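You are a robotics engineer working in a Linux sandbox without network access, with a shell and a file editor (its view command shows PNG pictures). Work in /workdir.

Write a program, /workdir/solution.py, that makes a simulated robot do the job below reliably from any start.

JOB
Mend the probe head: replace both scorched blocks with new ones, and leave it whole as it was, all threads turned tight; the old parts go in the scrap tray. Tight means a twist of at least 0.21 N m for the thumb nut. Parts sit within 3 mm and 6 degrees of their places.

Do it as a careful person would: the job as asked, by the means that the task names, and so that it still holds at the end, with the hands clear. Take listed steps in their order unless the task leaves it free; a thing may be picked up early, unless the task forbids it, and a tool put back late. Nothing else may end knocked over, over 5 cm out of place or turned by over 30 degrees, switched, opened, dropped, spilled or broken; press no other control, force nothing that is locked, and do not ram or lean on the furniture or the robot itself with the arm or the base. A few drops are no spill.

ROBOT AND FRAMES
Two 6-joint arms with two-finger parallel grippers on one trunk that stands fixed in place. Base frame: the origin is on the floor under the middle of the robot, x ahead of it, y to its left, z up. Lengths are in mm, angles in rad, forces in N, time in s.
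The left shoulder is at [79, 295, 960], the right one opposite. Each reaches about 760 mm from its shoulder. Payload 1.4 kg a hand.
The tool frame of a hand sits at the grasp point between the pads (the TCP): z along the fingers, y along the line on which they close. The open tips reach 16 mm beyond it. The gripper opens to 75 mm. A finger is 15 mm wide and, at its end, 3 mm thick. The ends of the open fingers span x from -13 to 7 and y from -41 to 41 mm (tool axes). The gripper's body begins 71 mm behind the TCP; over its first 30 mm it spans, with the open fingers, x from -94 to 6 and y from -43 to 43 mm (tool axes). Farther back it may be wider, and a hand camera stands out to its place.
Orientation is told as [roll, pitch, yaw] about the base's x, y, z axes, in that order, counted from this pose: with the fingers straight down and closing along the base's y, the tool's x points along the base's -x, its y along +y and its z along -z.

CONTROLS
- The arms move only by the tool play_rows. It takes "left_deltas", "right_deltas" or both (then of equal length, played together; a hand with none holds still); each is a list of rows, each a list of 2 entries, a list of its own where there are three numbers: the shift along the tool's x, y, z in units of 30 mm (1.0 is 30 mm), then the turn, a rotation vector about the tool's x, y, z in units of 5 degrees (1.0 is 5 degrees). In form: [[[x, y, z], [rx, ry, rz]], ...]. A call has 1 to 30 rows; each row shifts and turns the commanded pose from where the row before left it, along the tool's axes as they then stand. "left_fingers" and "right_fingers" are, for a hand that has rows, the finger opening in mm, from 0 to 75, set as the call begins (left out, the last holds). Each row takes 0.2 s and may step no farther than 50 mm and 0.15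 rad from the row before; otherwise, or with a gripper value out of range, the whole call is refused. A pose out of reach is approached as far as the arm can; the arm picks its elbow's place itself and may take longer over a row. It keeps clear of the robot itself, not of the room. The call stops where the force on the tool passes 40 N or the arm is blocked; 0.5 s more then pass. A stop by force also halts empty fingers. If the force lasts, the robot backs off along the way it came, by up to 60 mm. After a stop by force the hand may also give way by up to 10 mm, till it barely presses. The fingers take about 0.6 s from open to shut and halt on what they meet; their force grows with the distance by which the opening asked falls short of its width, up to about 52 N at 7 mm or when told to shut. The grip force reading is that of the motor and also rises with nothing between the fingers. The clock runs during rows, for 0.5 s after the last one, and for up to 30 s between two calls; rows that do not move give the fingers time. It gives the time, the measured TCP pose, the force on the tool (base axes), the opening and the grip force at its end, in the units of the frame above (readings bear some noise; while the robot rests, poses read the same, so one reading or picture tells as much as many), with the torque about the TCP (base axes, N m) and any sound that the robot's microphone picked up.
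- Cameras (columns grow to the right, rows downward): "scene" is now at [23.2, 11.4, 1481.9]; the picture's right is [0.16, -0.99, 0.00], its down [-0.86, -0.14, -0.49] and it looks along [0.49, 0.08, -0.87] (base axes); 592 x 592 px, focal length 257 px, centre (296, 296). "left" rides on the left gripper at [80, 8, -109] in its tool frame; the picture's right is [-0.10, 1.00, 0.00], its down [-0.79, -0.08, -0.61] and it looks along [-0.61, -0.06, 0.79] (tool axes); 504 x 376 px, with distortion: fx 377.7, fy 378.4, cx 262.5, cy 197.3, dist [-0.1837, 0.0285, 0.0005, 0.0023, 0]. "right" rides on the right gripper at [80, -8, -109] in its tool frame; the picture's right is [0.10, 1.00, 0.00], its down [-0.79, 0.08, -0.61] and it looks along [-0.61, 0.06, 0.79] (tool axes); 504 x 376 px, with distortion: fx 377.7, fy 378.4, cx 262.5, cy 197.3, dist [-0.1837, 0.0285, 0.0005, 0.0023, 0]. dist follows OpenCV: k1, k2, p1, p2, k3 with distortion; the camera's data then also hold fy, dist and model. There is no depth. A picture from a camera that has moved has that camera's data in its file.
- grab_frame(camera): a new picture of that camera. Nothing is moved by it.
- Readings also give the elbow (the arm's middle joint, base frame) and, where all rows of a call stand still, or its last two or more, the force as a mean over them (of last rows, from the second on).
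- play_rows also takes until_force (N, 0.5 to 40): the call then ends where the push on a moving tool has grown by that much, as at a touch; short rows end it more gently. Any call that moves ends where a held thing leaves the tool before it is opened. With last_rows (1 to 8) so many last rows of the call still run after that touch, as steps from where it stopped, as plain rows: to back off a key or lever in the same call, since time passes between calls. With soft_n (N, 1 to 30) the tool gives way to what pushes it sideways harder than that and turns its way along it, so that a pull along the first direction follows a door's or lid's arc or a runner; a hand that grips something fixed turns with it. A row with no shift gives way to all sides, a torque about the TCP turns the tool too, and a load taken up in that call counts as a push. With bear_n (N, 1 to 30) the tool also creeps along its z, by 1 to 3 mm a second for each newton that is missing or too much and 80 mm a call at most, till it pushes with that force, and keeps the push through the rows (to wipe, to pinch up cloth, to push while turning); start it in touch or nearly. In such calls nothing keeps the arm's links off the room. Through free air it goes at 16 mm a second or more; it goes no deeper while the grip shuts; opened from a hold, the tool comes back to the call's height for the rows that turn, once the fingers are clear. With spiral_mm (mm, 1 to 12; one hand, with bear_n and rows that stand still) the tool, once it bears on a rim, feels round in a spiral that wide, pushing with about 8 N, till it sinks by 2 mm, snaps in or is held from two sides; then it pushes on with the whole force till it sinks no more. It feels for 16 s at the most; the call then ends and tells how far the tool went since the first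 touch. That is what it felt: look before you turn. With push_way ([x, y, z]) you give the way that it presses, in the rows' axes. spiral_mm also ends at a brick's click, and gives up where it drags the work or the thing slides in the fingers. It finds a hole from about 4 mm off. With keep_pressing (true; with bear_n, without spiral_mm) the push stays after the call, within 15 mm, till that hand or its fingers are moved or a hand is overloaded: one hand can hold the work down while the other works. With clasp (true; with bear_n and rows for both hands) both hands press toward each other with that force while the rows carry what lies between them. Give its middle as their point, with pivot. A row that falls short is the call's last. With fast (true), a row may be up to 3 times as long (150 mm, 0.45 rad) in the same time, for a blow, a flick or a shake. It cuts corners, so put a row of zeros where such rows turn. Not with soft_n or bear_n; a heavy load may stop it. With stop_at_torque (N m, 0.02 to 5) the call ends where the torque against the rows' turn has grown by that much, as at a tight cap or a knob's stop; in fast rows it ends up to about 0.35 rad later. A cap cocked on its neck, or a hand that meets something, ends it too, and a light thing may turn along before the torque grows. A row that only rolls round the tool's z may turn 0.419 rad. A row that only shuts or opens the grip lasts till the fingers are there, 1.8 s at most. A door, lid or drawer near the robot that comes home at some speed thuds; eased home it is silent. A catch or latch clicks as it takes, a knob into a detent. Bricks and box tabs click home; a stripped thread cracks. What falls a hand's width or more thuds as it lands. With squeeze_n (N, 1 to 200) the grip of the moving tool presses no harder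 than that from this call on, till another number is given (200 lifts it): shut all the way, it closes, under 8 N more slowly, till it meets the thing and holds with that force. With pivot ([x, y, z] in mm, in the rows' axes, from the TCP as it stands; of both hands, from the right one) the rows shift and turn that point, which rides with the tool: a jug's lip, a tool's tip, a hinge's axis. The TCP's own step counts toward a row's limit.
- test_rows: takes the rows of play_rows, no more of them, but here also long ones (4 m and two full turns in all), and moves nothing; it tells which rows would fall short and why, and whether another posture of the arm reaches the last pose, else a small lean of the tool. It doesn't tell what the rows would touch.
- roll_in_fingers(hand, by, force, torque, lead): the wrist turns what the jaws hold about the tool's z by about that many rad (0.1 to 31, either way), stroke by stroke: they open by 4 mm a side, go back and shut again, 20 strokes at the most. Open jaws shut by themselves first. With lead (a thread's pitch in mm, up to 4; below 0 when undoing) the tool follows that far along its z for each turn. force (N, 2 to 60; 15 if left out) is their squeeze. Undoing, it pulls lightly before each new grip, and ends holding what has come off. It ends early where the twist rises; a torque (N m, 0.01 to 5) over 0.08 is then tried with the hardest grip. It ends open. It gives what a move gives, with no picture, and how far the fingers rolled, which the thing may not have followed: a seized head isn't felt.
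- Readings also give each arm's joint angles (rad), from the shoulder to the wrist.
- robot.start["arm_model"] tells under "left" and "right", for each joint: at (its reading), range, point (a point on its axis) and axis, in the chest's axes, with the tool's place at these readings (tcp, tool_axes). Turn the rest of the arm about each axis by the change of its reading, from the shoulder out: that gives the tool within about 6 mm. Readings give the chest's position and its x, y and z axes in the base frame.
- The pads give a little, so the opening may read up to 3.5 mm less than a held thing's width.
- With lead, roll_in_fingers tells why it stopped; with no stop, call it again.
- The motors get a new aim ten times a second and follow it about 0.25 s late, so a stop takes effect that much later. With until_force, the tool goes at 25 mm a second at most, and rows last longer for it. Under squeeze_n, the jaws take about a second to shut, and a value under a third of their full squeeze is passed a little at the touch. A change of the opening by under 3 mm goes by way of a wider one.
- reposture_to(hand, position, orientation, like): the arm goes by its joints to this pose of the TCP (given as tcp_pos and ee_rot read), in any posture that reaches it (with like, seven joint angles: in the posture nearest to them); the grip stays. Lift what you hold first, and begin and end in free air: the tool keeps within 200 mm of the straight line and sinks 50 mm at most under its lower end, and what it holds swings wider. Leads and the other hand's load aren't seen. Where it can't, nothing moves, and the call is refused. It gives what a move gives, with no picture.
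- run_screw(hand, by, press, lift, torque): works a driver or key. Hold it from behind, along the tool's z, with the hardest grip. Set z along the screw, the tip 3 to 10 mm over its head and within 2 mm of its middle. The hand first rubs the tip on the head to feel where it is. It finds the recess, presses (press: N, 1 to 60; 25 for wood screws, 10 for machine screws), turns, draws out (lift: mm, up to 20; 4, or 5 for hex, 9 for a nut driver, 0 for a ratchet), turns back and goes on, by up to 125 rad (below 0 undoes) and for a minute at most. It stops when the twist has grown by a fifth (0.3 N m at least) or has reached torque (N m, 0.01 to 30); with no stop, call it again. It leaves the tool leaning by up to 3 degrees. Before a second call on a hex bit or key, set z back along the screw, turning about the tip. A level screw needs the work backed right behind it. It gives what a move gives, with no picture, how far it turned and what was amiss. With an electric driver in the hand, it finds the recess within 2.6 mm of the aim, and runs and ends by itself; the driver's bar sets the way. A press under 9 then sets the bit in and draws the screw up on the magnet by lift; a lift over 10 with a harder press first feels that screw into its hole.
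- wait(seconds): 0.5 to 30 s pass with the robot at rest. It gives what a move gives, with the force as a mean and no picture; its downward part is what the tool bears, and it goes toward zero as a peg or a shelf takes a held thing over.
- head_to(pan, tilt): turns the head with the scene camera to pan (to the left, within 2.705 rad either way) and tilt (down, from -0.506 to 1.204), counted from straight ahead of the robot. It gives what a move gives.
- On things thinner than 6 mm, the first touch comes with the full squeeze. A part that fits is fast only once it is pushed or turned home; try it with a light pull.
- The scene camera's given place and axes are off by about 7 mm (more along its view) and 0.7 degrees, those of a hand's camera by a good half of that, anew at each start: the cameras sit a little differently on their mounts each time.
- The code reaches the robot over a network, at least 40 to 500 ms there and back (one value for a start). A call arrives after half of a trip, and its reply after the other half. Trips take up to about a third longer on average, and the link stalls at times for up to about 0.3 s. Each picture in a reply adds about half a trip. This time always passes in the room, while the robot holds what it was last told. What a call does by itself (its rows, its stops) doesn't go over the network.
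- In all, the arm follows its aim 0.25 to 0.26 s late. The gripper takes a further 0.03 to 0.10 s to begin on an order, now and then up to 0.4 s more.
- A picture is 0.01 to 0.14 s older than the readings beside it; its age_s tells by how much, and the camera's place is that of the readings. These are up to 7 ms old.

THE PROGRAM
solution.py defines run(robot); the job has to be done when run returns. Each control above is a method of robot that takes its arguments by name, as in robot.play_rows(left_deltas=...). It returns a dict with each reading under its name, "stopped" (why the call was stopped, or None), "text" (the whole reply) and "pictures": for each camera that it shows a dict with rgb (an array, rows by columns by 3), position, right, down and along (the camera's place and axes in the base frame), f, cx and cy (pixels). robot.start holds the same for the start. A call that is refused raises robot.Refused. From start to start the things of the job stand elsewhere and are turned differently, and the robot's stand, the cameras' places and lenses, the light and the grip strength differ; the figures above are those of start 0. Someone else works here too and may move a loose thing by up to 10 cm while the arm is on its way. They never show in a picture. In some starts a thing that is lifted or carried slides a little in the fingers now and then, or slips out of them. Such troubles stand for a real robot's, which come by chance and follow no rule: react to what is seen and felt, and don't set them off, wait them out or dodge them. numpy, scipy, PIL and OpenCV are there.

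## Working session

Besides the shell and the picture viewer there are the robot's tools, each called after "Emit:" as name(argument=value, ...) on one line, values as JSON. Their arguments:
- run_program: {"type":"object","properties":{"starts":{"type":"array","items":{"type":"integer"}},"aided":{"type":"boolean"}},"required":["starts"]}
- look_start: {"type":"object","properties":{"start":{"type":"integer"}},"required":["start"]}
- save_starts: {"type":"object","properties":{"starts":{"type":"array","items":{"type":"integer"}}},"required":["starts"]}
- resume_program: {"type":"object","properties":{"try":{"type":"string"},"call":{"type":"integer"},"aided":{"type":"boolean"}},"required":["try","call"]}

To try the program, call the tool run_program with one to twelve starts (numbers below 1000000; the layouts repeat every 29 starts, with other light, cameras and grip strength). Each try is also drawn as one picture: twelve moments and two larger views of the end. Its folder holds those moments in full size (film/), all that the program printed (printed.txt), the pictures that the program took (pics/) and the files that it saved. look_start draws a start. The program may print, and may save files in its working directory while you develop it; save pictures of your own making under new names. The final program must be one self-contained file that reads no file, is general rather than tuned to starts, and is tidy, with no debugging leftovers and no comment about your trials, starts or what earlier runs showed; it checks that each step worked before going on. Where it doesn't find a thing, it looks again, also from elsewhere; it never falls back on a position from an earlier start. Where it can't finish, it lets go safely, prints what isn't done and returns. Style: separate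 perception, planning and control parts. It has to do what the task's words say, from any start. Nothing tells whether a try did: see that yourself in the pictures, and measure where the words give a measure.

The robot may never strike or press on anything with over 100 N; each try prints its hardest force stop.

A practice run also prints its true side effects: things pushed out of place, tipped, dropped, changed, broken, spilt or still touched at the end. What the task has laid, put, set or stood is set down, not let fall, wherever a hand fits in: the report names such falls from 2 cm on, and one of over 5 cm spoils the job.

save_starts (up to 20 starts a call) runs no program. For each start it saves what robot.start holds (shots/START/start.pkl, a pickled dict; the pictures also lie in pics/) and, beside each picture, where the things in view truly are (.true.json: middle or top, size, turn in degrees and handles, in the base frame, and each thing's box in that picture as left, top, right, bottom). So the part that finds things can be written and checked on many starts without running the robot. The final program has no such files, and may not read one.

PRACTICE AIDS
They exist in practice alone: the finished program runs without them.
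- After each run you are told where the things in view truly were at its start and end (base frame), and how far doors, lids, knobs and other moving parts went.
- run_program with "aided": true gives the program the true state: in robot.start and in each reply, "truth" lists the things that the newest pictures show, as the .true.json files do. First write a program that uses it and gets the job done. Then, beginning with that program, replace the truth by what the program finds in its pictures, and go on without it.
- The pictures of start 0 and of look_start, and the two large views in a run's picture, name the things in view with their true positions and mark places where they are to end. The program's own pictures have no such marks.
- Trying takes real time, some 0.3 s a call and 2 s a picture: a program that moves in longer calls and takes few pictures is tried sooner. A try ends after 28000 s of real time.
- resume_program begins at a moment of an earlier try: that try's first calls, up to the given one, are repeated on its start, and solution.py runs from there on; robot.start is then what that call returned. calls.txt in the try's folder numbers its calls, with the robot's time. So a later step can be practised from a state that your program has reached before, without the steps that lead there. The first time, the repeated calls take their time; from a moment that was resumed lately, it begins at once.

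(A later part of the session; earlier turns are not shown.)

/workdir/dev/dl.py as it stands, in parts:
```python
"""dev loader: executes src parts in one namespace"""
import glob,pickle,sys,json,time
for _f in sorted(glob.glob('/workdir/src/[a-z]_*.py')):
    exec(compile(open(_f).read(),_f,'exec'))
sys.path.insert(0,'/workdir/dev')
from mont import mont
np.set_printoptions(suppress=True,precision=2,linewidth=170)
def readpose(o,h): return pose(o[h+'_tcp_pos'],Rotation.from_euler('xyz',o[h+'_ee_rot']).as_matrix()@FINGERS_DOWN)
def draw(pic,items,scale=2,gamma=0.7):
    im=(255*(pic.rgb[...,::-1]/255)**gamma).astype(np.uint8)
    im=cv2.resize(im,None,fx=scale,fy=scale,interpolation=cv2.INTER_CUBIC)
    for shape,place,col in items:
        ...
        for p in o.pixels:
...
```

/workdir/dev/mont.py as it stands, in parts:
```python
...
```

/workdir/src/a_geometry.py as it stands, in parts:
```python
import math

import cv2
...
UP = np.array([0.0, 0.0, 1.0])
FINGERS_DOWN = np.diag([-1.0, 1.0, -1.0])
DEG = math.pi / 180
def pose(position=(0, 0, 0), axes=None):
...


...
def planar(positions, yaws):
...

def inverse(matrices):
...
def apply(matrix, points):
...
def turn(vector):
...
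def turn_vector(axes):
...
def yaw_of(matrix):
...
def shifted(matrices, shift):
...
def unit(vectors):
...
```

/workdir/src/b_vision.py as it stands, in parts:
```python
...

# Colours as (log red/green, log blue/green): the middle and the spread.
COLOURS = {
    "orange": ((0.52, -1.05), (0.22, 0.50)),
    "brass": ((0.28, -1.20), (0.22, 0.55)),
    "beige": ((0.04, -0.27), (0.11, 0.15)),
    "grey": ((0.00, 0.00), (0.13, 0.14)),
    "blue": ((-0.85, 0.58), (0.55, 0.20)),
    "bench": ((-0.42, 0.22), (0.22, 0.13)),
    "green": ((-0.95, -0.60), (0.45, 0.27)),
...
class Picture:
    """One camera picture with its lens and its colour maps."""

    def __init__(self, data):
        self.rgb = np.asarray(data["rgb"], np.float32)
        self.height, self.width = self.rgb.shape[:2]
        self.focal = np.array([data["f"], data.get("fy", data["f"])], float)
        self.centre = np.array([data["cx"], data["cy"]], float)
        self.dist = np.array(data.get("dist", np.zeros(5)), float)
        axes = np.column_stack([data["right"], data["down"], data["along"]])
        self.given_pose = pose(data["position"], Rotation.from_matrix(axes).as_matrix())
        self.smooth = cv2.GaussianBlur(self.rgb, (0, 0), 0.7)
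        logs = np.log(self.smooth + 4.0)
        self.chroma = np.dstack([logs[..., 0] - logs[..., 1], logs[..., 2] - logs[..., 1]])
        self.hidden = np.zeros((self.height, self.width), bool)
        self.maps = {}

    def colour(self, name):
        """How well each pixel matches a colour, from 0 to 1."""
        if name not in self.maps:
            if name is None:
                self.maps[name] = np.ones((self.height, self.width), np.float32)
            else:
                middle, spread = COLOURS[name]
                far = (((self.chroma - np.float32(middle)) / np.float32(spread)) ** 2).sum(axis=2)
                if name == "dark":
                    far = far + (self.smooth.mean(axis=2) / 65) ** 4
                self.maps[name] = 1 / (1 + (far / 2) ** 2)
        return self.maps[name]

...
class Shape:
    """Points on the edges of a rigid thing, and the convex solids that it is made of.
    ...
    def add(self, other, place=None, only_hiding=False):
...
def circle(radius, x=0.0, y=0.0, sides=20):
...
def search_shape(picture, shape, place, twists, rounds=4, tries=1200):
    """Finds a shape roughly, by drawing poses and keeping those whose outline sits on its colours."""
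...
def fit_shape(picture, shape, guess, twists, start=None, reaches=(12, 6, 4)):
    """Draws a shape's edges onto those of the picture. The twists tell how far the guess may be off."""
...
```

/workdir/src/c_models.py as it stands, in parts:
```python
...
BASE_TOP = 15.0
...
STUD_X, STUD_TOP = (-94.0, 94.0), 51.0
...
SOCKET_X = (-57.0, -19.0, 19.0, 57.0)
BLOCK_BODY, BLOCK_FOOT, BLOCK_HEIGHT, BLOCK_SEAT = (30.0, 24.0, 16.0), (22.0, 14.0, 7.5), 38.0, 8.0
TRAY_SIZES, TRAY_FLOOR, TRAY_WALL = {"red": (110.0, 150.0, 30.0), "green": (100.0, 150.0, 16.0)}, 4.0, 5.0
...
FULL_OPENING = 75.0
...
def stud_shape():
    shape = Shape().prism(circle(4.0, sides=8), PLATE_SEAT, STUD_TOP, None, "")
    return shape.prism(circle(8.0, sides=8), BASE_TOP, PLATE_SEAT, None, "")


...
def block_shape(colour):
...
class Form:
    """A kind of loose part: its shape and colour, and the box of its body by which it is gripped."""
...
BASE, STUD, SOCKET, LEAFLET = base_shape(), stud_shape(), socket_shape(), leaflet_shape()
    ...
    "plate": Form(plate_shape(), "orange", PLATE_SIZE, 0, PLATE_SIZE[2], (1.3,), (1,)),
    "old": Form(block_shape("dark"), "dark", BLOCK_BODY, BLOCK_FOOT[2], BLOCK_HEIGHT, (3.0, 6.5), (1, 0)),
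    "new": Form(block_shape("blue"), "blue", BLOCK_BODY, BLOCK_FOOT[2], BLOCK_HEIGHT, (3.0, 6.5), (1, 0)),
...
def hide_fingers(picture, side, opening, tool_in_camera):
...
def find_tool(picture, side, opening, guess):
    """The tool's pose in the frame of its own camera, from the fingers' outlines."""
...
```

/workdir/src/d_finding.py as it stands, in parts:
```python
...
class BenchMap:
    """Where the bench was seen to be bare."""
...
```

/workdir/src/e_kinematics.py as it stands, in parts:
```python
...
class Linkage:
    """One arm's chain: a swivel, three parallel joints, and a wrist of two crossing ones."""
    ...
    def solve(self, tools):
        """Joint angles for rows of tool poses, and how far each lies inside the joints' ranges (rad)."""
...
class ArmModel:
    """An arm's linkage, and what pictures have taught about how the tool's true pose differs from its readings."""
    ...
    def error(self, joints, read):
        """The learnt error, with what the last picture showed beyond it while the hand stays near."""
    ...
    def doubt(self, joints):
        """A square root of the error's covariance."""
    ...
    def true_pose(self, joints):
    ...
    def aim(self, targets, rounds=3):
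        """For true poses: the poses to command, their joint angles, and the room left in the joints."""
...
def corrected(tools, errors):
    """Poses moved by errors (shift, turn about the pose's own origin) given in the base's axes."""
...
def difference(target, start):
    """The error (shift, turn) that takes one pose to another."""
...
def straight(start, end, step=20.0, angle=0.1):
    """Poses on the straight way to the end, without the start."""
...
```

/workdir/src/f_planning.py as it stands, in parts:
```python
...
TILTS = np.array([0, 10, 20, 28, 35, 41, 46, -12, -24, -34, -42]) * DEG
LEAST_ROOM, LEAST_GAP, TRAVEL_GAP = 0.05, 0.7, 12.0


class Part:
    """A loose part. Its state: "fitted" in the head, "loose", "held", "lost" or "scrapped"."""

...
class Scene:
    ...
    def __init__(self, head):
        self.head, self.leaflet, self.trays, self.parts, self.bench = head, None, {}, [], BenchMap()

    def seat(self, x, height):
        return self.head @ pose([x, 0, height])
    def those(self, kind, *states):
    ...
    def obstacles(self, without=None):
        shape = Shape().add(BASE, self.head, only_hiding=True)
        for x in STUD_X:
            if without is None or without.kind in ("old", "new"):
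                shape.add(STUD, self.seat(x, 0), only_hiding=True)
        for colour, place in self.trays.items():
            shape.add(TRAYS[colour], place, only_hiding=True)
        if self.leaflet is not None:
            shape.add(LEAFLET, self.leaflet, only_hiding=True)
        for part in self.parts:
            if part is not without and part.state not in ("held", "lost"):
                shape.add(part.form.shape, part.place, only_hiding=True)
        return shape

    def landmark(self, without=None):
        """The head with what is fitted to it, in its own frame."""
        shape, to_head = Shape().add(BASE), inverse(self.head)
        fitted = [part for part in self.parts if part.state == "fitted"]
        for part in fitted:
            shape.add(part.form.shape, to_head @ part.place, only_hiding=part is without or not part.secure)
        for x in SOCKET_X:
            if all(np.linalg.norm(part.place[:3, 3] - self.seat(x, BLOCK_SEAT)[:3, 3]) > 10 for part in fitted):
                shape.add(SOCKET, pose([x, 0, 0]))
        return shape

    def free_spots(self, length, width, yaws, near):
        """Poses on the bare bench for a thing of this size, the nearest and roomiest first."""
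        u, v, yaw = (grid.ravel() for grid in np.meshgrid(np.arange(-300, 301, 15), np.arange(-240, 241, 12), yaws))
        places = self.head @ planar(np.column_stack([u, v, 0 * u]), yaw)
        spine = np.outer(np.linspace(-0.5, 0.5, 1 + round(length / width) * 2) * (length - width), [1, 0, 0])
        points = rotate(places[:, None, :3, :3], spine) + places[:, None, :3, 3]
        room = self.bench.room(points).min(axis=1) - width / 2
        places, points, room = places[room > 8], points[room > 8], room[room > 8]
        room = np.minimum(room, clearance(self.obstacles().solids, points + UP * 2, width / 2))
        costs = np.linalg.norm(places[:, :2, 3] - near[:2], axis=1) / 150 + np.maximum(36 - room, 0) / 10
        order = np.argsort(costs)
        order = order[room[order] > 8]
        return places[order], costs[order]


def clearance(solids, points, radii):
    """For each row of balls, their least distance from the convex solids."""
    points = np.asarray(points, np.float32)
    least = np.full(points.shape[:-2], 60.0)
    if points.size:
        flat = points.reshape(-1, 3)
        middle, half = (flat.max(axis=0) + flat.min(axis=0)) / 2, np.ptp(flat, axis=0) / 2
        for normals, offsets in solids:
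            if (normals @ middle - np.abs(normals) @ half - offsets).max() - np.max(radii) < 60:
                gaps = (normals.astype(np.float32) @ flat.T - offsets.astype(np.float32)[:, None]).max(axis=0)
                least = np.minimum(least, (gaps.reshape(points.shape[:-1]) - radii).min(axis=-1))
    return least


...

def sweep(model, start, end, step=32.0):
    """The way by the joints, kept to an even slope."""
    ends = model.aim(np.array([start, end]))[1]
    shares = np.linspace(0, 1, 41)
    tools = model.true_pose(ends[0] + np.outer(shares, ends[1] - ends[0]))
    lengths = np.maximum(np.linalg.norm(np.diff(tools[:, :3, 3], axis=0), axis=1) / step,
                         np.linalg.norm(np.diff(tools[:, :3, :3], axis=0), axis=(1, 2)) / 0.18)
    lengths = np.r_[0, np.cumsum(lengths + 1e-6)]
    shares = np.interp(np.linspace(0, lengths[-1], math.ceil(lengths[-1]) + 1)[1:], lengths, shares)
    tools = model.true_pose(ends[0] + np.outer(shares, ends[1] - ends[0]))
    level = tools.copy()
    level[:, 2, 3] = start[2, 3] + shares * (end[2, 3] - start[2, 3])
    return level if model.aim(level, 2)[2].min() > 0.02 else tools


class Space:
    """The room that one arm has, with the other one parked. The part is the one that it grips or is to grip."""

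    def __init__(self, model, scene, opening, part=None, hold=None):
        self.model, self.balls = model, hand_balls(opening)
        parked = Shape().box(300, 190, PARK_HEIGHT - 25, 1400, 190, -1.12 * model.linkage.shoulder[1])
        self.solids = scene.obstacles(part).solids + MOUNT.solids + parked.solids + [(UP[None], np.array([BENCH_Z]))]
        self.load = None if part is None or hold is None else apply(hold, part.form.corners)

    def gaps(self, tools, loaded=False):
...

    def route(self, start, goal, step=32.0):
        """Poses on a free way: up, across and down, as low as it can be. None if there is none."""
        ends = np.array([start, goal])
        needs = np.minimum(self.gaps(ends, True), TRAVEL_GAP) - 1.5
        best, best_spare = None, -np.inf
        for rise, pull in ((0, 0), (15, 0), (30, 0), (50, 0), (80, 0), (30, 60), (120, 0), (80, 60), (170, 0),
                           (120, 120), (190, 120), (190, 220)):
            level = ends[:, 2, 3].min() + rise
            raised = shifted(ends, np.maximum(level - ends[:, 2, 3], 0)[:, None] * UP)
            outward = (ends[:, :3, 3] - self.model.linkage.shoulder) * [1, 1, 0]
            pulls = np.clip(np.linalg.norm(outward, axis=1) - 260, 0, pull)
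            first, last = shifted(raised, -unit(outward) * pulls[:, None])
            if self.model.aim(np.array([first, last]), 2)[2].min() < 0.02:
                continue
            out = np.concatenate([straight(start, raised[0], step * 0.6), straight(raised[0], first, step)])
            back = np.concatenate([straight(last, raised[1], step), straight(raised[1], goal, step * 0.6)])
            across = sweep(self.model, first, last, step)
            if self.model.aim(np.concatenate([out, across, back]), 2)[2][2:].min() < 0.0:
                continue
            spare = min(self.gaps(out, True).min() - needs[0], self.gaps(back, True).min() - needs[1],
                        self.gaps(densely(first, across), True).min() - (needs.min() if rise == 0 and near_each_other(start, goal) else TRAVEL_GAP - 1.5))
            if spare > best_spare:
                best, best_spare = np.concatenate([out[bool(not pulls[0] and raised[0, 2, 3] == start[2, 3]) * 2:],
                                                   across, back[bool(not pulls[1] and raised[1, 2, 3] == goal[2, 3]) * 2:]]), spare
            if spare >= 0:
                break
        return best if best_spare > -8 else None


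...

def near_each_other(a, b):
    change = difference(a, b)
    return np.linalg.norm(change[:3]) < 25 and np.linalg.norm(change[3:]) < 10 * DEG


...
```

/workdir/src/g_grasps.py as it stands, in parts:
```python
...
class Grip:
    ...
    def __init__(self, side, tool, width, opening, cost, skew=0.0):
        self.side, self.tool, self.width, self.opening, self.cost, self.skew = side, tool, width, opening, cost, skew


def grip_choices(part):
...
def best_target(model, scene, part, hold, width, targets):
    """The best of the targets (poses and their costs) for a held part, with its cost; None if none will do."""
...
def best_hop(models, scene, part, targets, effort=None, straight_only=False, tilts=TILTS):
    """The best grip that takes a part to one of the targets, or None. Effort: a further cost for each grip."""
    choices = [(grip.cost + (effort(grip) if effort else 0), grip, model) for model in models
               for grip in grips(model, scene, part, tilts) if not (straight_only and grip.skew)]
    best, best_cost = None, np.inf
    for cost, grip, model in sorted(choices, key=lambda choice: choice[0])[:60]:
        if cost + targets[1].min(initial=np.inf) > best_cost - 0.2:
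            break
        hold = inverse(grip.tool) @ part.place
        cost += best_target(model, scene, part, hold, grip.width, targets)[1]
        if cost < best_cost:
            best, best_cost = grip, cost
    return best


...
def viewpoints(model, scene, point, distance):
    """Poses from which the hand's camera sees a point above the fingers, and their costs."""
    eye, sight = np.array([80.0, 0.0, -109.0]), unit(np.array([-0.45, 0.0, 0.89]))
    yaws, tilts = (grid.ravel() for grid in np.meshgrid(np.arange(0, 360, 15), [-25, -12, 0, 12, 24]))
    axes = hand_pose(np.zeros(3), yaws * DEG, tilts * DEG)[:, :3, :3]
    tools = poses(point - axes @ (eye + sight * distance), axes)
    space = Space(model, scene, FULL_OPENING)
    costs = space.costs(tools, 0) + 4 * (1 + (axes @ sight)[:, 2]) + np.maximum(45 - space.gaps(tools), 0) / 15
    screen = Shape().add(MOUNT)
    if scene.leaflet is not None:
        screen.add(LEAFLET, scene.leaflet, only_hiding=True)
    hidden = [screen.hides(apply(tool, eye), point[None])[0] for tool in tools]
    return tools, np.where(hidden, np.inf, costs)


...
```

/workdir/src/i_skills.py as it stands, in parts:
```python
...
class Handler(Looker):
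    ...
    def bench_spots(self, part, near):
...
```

View /workdir/v/a.png

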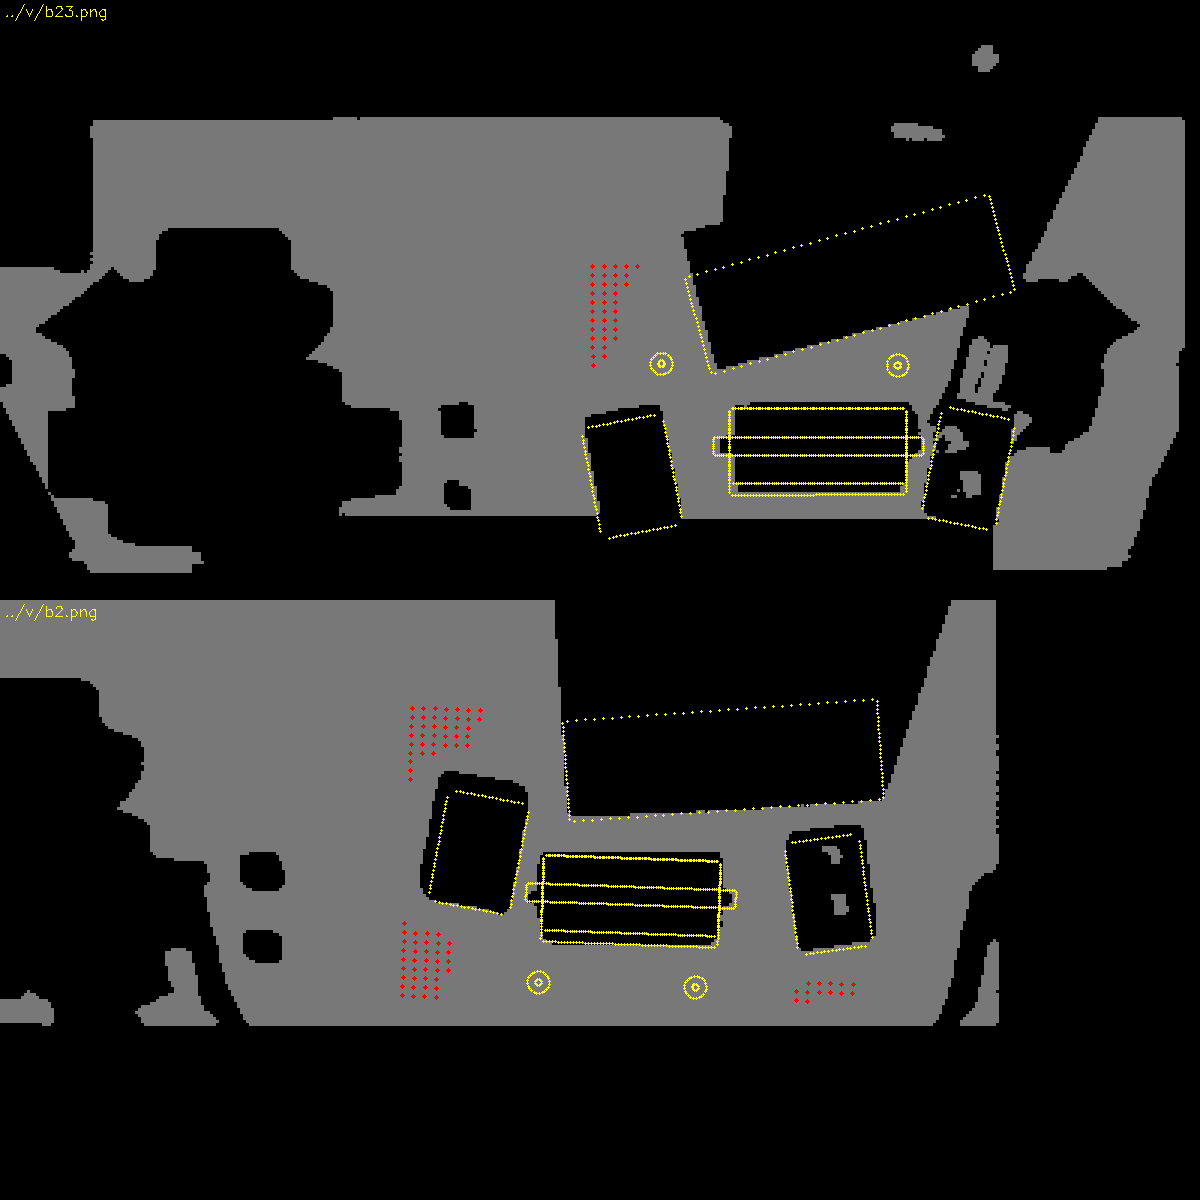

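```bash
cd /workdir/dev; cat > a_tmp.py <<'E'
from dl import *
J,n=pickle.load(open('../runs/013_start23/ck_111.pkl','rb'));S=J.scene;H=inverse(S.head)
pl=S.those('plate')[0];M=J.arms['right'].model
g=best_hop([M],S,pl,J.bench_spots(pl,pl.seat[:3,3]));hold=inverse(g.tool)@pl.place;pl.state='held'
P,c=best_target(M,S,pl,hold,52,J.bench_spots(pl,pl.seat[:3,3]));print((H@P)[:3,3],yaw_of(H@P)/DEG,c)
sp=Space(M,S,52,pl,hold);a=shifted(g.tool,UP*24);b=shifted(P,UP*18)@inverse(hold)
print(M.aim(np.array([a,b]))[1:],sp.gaps(np.array([a,b]),True))
for rise,pull in ((30,0),(30,60),(80,60),(120,120),(190,120),(190,220)):
    ends=np.array([a,b]);level=ends[:,2,3].min()+rise
    raised=shifted(ends,np.maximum(level-ends[:,2,3],0)[:,None]*UP);outward=(ends[:,:3,3]-M.linkage.shoulder)*[1,1,0]
    pulls=np.clip(np.linalg.norm(outward,axis=1)-260,0,pull);first,last=shifted(raised,-unit(outward)*pulls[:,None])
    print(rise,pull,M.aim(np.array([first,last]),2)[2],sp.gaps(sweep(M,first,last),True).round(),sp.gaps(straight(last,raised[1]),True).round())
S.parts=S.parts[2:];pl.state='fitted'
T=J.bench_spots(pl,pl.seat[:3,3]);print(len(T[0]),[((H@t)[:2,3].round(),round(yaw_of(H@t)/DEG),round(c,1)) for t,c in zip(T[0][:6],T[1])])
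E
python a_tmp.py
```

```text
[-300.  156.    0.] 60.00000000000001 2.9101666791162346
(array([[-0.04,  0.21,  2.4 ,  0.58,  1.76,  1.52],
       [ 0.62,  1.16,  0.91,  1.04,  1.74,  1.13]]), array([0.54, 0.27])) [11. 18.]
30 0 [0.54 0.25] [ 10.  15.  27.   8. -23. -51. -72. -71. -63. -31.   3.  25.] [25.]
30 60 [0.54 0.47] [ 10.   9.  23.  10. -17. -41. -60. -43. -19.  15.] [18. 18. 18. 25.]
80 60 [0.54 0.43] [ 52.  52.  52.  31.   4. -20. -41. -33. -19.  15.] [21. 27. 33. 38.]
120 120 [0.54 0.53] [60. 60. 60. 60. 49. 28. 10. -4.  7.] [ 1.  8. 15. 23. 31. 38.]
190 120 [0.3  0.27] [60. 60. 60. 60. 60. 60. 42. 28. 28.] [22. 17. 15. 23. 31. 38.]
190 220 [0.3  0.37] [60. 60. 60. 60. 60. 60. 48. 36. 31.] [39. 53. 54. 38. 26. 21. 15. 11. 17. 24. 31. 38.]
220 [(array([-300.,  108.]), 15, np.float64(2.1)), (array([-300.,  120.]), 0, np.float64(2.2)), (array([-255.,  192.]), -60, np.float64(2.2)), (array([-285.,  168.]), -35, np.float64(2.2)), (array([-300.,  132.]), 35, np.float64(2.2)), (array([-270.,  192.]), -60, np.float64(2.2))]
```

```bash
cd /workdir; python - <<'E'
def sub(p,a,b,n=1):
    s=open(p).read();assert s.count(a)>=1,(p,a);open(p,'w').write(s.replace(a,b) if n==0 else s.replace(a,b,n))
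def between(p,a,b,new):
    s=open(p).read();i=s.index(a);j=s.index(b,i) if b else len(s);open(p,'w').write(s[:i]+new+s[j:])
# vision: white balance, brown
p='src/b_vision.py'
sub(p,'''# Colours as (log red/green, log blue/green): the middle and the spread.''','''# Colours as (log red/green, log blue/green), with the cast taken out: the middle and the spread.''')
sub(p,'''    "blue": ((-0.85, 0.58), (0.55, 0.20)),
    "bench": ((-0.42, 0.22), (0.22, 0.13)),''','''    "brown": ((0.23, -0.34), (0.14, 0.22)),
    "blue": ((-0.70, 0.48), (0.42, 0.135)),
    "bench": ((-0.37, 0.19), (0.21, 0.11)),''')
sub(p,'''    def __init__(self, data):
        self.rgb''','''    def __init__(self, data, balance=((0.0, 0.0), 70.0)):
        self.rgb''')
sub(p,'''        self.hidden = np.zeros((self.height, self.width), bool)
        self.maps = {}
''','''        self.balance = self.bench_balance() or balance
        self.chroma -= np.float32(self.balance[0])
        self.hidden = np.zeros((self.height, self.width), bool)
        self.maps = {}

    def bench_balance(self):
        """The picture's colour cast and the brightness of the bench; None if it shows too little of that."""
        colours, middle = self.chroma[::3, ::3].reshape(-1, 2), COLOURS["bench"][0]
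        for window in (0.24, 0.18, 0.12):
            near = np.linalg.norm(colours - middle, axis=1) < window
            if near.mean() < 0.06:
                return None
            middle = np.median(colours[near], axis=0)
        return middle - COLOURS["bench"][0], float(np.median(self.smooth[::3, ::3].mean(axis=2).ravel()[near]))
''')
between(p,'            if name is None:\n','        return self.maps[name]','''            middle, spread = COLOURS[name]
            far = (((self.chroma - np.float32(middle)) / np.float32(spread)) ** 2).sum(axis=2)
            if name in ("dark", "brown"):
                far = far + (self.smooth.mean(axis=2) / (65 if name == "dark" else 1.15 * self.balance[1])) ** 4
            self.maps[name] = 1 / (1 + (far / 2) ** 2)
''')
p='src/c_models.py'
sub(p,'(22.0, 14.0, 7.5)','(22.0, 14.0, 7.0)')
sub(p,'Form(block_shape("dark"), "dark"','Form(block_shape("brown"), "brown"')
sub(p,'circle(8.0, sides=8), BASE_TOP','circle(9.5, sides=8), BASE_TOP')
# planning
p='src/f_planning.py'
sub(p,'''        self.head, self.leaflet, self.trays, self.parts, self.bench = head, None, {}, [], BenchMap()
''','''        self.head, self.leaflet, self.trays, self.parts, self.bench = head, None, {}, [], BenchMap()
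        self.kept_free = Shape()
''')
sub(p,'''            if without is None or without.kind in ("old", "new"):
                shape.add(STUD, self.seat(x, 0), only_hiding=True)''','''            shape.add(STUD, self.seat(x, 0), only_hiding=True)''')
sub(p,'''        for x in SOCKET_X:
            if all(np.linalg.norm(part.place[:3, 3] - self.seat(x, BLOCK_SEAT)[:3, 3]) > 10 for part in fitted):
                shape.add(SOCKET, pose([x, 0, 0]))
        return shape
''','''        for x in STUD_X:
            shape.add(STUD, pose([x, 0, 0]))
        for seat in self.empty_sockets():
            shape.add(SOCKET, to_head @ shifted(seat, -UP * BLOCK_SEAT))
        return shape

    def empty_sockets(self):
        taken = [part.place[:3, 3] for part in self.parts if part.state == "fitted"]
        seats = [self.seat(x, BLOCK_SEAT) for x in SOCKET_X]
        return [seat for seat in seats if all(np.linalg.norm(point - seat[:3, 3]) > 10 for point in taken)]
''')
between(p,'        room = np.minimum(room, clearance(self.obstacles()','\n\ndef clearance','''        solids = self.obstacles().solids + self.kept_free.solids
        room = np.minimum(room, clearance(solids, points + UP * 2, width / 2))
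        costs = np.linalg.norm(places[:, :2, 3] - near[:2], axis=1) / 150 + np.maximum(36 - room, 0) / 10
        return ranked(places[room > 8], costs[room > 8])

    def scrap_spots(self):
        """Poses for a block on the floor of the scrap tray, the roomiest first."""
        x, y, yaw = (grid.ravel() for grid in np.meshgrid(np.arange(-24, 25, 12), np.arange(-42, 43, 14),
                                                          np.arange(0, 360, 30) * DEG))
        places = self.trays["red"] @ planar(np.column_stack([x, y, 0 * x + TRAY_FLOOR]), yaw)
        room = self.scrap_room(places)
        return ranked(places[room > 24], np.maximum(38 - room[room > 24], 0) / 12)

    def scrap_room(self, places):
        """How far poses are inside the scrap tray's walls, and from what stands in it."""
        inside = np.abs(apply(inverse(self.trays["red"]), places[..., :3, 3])[..., :2])
        room = (np.array(TRAY_SIZES["red"][:2]) / 2 - TRAY_WALL - inside).min(axis=-1)
        for part in self.parts:
            if part.state in ("loose", "scrapped"):
                room = np.minimum(room, np.linalg.norm(places[..., :2, 3] - part.place[:2, 3], axis=-1) - 19)
        return room


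def ranked(places, costs):
    order = np.argsort(costs)
    return places[order], costs[order]
''')
between(p,'    def route(','def near_each_other','''    def route(self, start, goal):
        """Poses on a free way: up, across and down, as low as it can be. None if there is none."""
        ends = np.array([start, goal])
        needs = np.minimum(self.gaps(ends, True), TRAVEL_GAP) - 1.5
        direct = straight(start, goal, 8)
        if near_each_other(start, goal, 45) and self.gaps(direct, True).min() > needs.min():
            return direct
        outward = (ends[:, :3, 3] - self.model.linkage.shoulder) * [1, 1, 0]
        best, best_spare = None, -6.0
        for rise, pull in DETOURS:
            raised = shifted(ends, np.maximum(ends[:, 2, 3].min() + rise - ends[:, 2, 3], 0)[:, None] * UP)
            pulls = np.clip(np.linalg.norm(outward, axis=1) - 240, 0, pull)
            first, last = turning = shifted(raised, -unit(outward) * pulls[:, None])
            if (pull and pulls.max() < 0.5 * pull) or self.model.aim(turning, 2)[2].min() < 0.02:
                continue
            out, back = polyline(start, raised[0], first), polyline(last, raised[1], goal)
            across = sweep(self.model, first, last)
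            spare = min(self.gaps(across, True).min() - (TRAVEL_GAP - 1.5), self.gaps(out, True).min() - needs[0],
                        self.gaps(back, True).min() - needs[1])
            way = np.concatenate([out, across, back])
            if spare > best_spare and self.model.aim(way[3:], 2)[2].min() > 0:
                best, best_spare = way, spare
            if best_spare >= 0:
                break
        return best


def polyline(*corners):
    return np.concatenate([straight(start, end, 12) for start, end in zip(corners, corners[1:])])


''')
sub(p,'''def near_each_other(a, b):
    change = difference(a, b)
    return np.linalg.norm(change[:3]) < 25 and''','''def near_each_other(a, b, distance=25.0):
    change = difference(a, b)
    return np.linalg.norm(change[:3]) < distance and''')
between(p,'def sweep(','class Space','''def sweep(model, start, end):
    """The way by the joints, kept to an even slope."""
    ends = model.aim(np.array([start, end]))[1]
    shares = np.linspace(0, 1, 2 + int(np.abs(ends[1] - ends[0]) @ [40, 25, 25, 15, 15, 9]))[1:]
    tools = model.true_pose(ends[0] + np.outer(shares, ends[1] - ends[0]))
    level = tools.copy()
    level[:, 2, 3] = start[2, 3] + shares * (end[2, 3] - start[2, 3])
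    return level if model.aim(level, 2)[2].min() > 0.02 else tools


''')
sub(p,'''LEAST_ROOM, LEAST_GAP, TRAVEL_GAP = 0.05, 0.7, 12.0
''','''LEAST_ROOM, LEAST_GAP, TRAVEL_GAP = 0.05, 0.7, 12.0
# How far a way rises and how far it is drawn toward the shoulder, in the order of preference.
DETOURS = sorted(itertools.product((0, 15, 30, 50, 80, 120, 160, 200), (0, 60, 130, 220, 320)),
                 key=lambda detour: detour[0] + 0.3 * detour[1])
''')
sub('src/a_geometry.py','import math\n','import itertools\nimport math\n')
open('src/e_kinematics.py','a').write('''

def paced(linkage, way, step, angle):
    """Rows along a way of poses: no quicker than the given steps or than suits the joints, and slowing at the end."""
    changes = np.array([difference(end, start) for start, end in zip(way, way[1:])])
    efforts = np.max([np.linalg.norm(changes[:, :3], axis=1) / step, np.linalg.norm(changes[:, 3:], axis=1) / angle,
                      np.abs(np.diff(linkage.solve(way)[0][:, :4], axis=0)).max(axis=1) / 0.11], axis=0) + 1e-6
    marks, speeds = np.r_[0, np.cumsum(efforts)], np.zeros(0)
    while speeds.sum() < marks[-1]:
        rows = np.arange(1, len(speeds) + 2)
        speeds = np.minimum(1, np.minimum(0.6 * rows, 0.34 * rows[::-1]))
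    reached = np.cumsum(speeds) / speeds.sum() * marks[-1]
    index = np.clip(np.searchsorted(marks, reached) - 1, 0, len(efforts) - 1)
    return corrected(way[index], changes[index] * ((reached - marks[index]) / efforts[index])[:, None])
''')
p='src/g_grasps.py'
sub(p,'''        self.side, self.tool, self.width, self.opening, self.cost, self.skew = side, tool, width, opening, cost, skew
''','''        self.side, self.tool, self.width, self.opening, self.cost, self.skew = side, tool, width, opening, cost, skew
        self.target = None
''')
sub(p,'''        cost += best_target(model, scene, part, hold, grip.width, targets)[1]
        if cost < best_cost:
            best, best_cost = grip, cost''','''        grip.target, extra = best_target(model, scene, part, hold, grip.width, targets)
        if cost + extra < best_cost:
            best, best_cost = grip, cost + extra''')
sub(p,'[-25, -12, 0, 12, 24]','[-25, -12, 0, 12, 24, 36]')
E
cat > src/h_arm.py <<'E'
# =============================================================================
# Control, part 1: moving one arm and keeping track of where its hand truly is
# =============================================================================

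ROW_SHIFT, ROW_TURN, ROWS_PER_CALL = 30.0, 5 * DEG, 30


class Trouble(Exception):
    """A step did not work out."""


class Link:
    """The robot, with its newest readings."""

    def __init__(self, robot):
        self.robot, self.readings = robot, robot.start
        self.balances = {camera: Picture(data).balance for camera, data in robot.start["pictures"].items()}

    def call(self, name, **arguments):
        try:
            reply = getattr(self.robot, name)(**arguments)
        except self.robot.Refused as refusal:
            raise Trouble(f"{name} was refused: {refusal}") from refusal
        if "left_tcp_pos" in reply:
            self.readings = reply
        return reply

    def picture(self, camera):
        """A picture, taken once the arms have stopped swaying."""
        self.call("wait", seconds=0.6)
        picture = Picture(self.call("grab_frame", camera=camera)["pictures"][camera], self.balances[camera])
        self.balances[camera] = picture.balance
        return picture


class Arm:
    """One arm. Poses are true ones in the base frame, unless they are called read or commanded."""

    def __init__(self, link, side):
        self.link, self.side = link, side
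        start = link.robot.start
        chest = pose(start["chest position"], Rotation.from_matrix(np.transpose(start["chest axes"])).as_matrix())
        self.model = ArmModel(side, Linkage(start["arm_model"][side], chest))
        self.command = self.read()
        self.tool_in_camera = inverse(Picture(start["pictures"][side]).given_pose) @ self.read()
        self.parked, self.calibrated = False, False
        self.load, self.hold, self.width = None, None, 0.0

    def reading(self, name):
        return np.array(self.link.readings[f"{self.side}_{name}"], float)

    def opening(self):
        return float(self.reading("gripper_width"))

    def read(self):
        axes = Rotation.from_euler("xyz", self.reading("ee_rot")).as_matrix() @ FINGERS_DOWN
        return pose(self.reading("tcp_pos"), axes)

    def joints(self):
        return self.model.linkage.solve(self.read())[0]

    def where(self):
        return corrected(self.read(), self.model.error(self.joints(), self.read()))

    def camera(self):
        return self.where() @ inverse(self.tool_in_camera)

    def picture(self):
        """A picture with the fingers masked. Until the arm is calibrated, they show where the camera sits."""
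        picture = self.link.picture(self.side)
        if not self.calibrated:
            fit = find_tool(picture, self.side, self.opening(), self.tool_in_camera)
            self.tool_in_camera = fit.place if fit.support > 0.5 else self.tool_in_camera
        hide_fingers(picture, self.side, self.opening(), self.tool_in_camera)
        return picture

    def locate(self, picture, shape, place, hint=None):
        """The hand's true pose from a picture of a shape whose place is known, and how sure that is; or None."""
        axes, guess = self.camera()[:3, :3].T, inverse(self.camera()) @ place
        best = None
        for widening in (1.5, 4.0):
            root = self.model.doubt(self.joints()) * widening
            shifts, turns = axes @ root[:3], axes @ root[3:]
            twists = np.vstack([shifts + np.cross(self.tool_in_camera[:3, 3], turns.T).T, turns])
            fits = [fit_shape(picture, shape, guess, twists)]
            if fits[0].support < 0.62 or np.abs(turns).max() > DEG:
                fits.append(fit_shape(picture, shape, guess, twists, search_shape(picture, shape, guess, twists)))
            if hint is not None:
                fits.append(fit_shape(picture, shape, guess, twists, inverse(self.camera()) @ hint))
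            fit = max(fits, key=lambda each: each.support)
            if fit.support > (0.45 if best is None else best[0] + 0.05) and fit.count > 25:
                scale = np.linalg.inv(root)
                best = (fit.support, place @ inverse(fit.place) @ self.tool_in_camera,
                        scale.T @ (fit.information - np.eye(6)) @ scale)
            if fit.support > 0.55 or fit.count < 10 or not self.calibrated:
                break
        return best and best[1:]

    def learn(self, tool, information):
        self.model.learn(self.joints(), self.read(), difference(tool, self.read()), information)

    def lag(self):
        """How far the command is ahead of the hand: a shift and a turn."""
        return difference(self.command, self.read())

    def anchor(self):
        """In free air the command lies about the reading: draws the reckoned command a little toward that."""
        lag, creep = self.lag(), np.r_[[0.4] * 3, [0.08 * DEG] * 3]
        limits = np.r_[[5.0] * 3, [1.4 * DEG] * 3]
        self.command = corrected(self.read(), np.clip(lag - np.clip(0.25 * lag, -creep, creep), -limits, limits))

    def play(self, commands, fingers=None, **options):
        """Runs the commanded pose through the given ones. Gives the reason if that ended early, else None."""
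        self.parked = False
        for first in range(0, len(commands), ROWS_PER_CALL):
            rows, reached = [], self.command
            for command in commands[first:first + ROWS_PER_CALL]:
                step = inverse(reached) @ command
                rows.append([(step[:3, 3] / ROW_SHIFT).tolist(), (turn_vector(step) / ROW_TURN).tolist()])
                reached = command
            arguments = {f"{self.side}_deltas": rows, **options}
            if fingers is not None:
                arguments[f"{self.side}_fingers"] = float(min(fingers, FULL_OPENING))
            reply = self.link.call("play_rows", **arguments)
            self.command = reached
            if reply["stopped"] or "out of reach" in reply["text"]:
                self.command = self.read()
                return reply["stopped"] or "the pose is out of reach"
        return None

    def glide(self, commands, step=36.0, angle=0.14, pause=0, **options):
        """Runs smoothly through commanded poses, after some rows of rest for the fingers."""
        way = np.concatenate([self.command[None], straight(self.command, commands[0], 10), commands[1:]])
        return self.play([self.command] * pause + list(paced(self.model.linkage, way, step, angle)), **options)

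    def follow(self, way, **options):
        return self.glide(self.model.aim(np.array(way))[0], **options)

    def move(self, target, step=24.0, **options):
        return self.follow([target], step=step, **options)

    def nudge(self, change, step=16.0, **options):
        """Moves the commanded pose by a shift and a turn, whatever the hand is doing."""
        return self.glide(corrected(self.command, np.r_[change, 0, 0, 0][:6])[None], step, **options)

    def settle(self, target, within=0.8, angle=0.7 * DEG, tries=5, height=None):
        """Leads the command on until the hand, which trails it, is at the target. Only for free air."""
        for _ in range(tries):
            miss = difference(target, self.where())
            if (np.linalg.norm(miss[:2]) < within and abs(miss[2]) < (height or within)
                    and np.linalg.norm(miss[3:]) < angle):
                return True
            if self.nudge(miss * 0.9) or np.abs(self.lag()[:3]).max() > 9:
                return False
        return False

    def set_fingers(self, opening):
        return self.play([self.command], fingers=opening)

    def holds(self):
        return self.load is not None and self.opening() > 0.55 * self.width

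    def load_place(self):
        return self.where() @ self.hold
E
```

```text
(no output)
```

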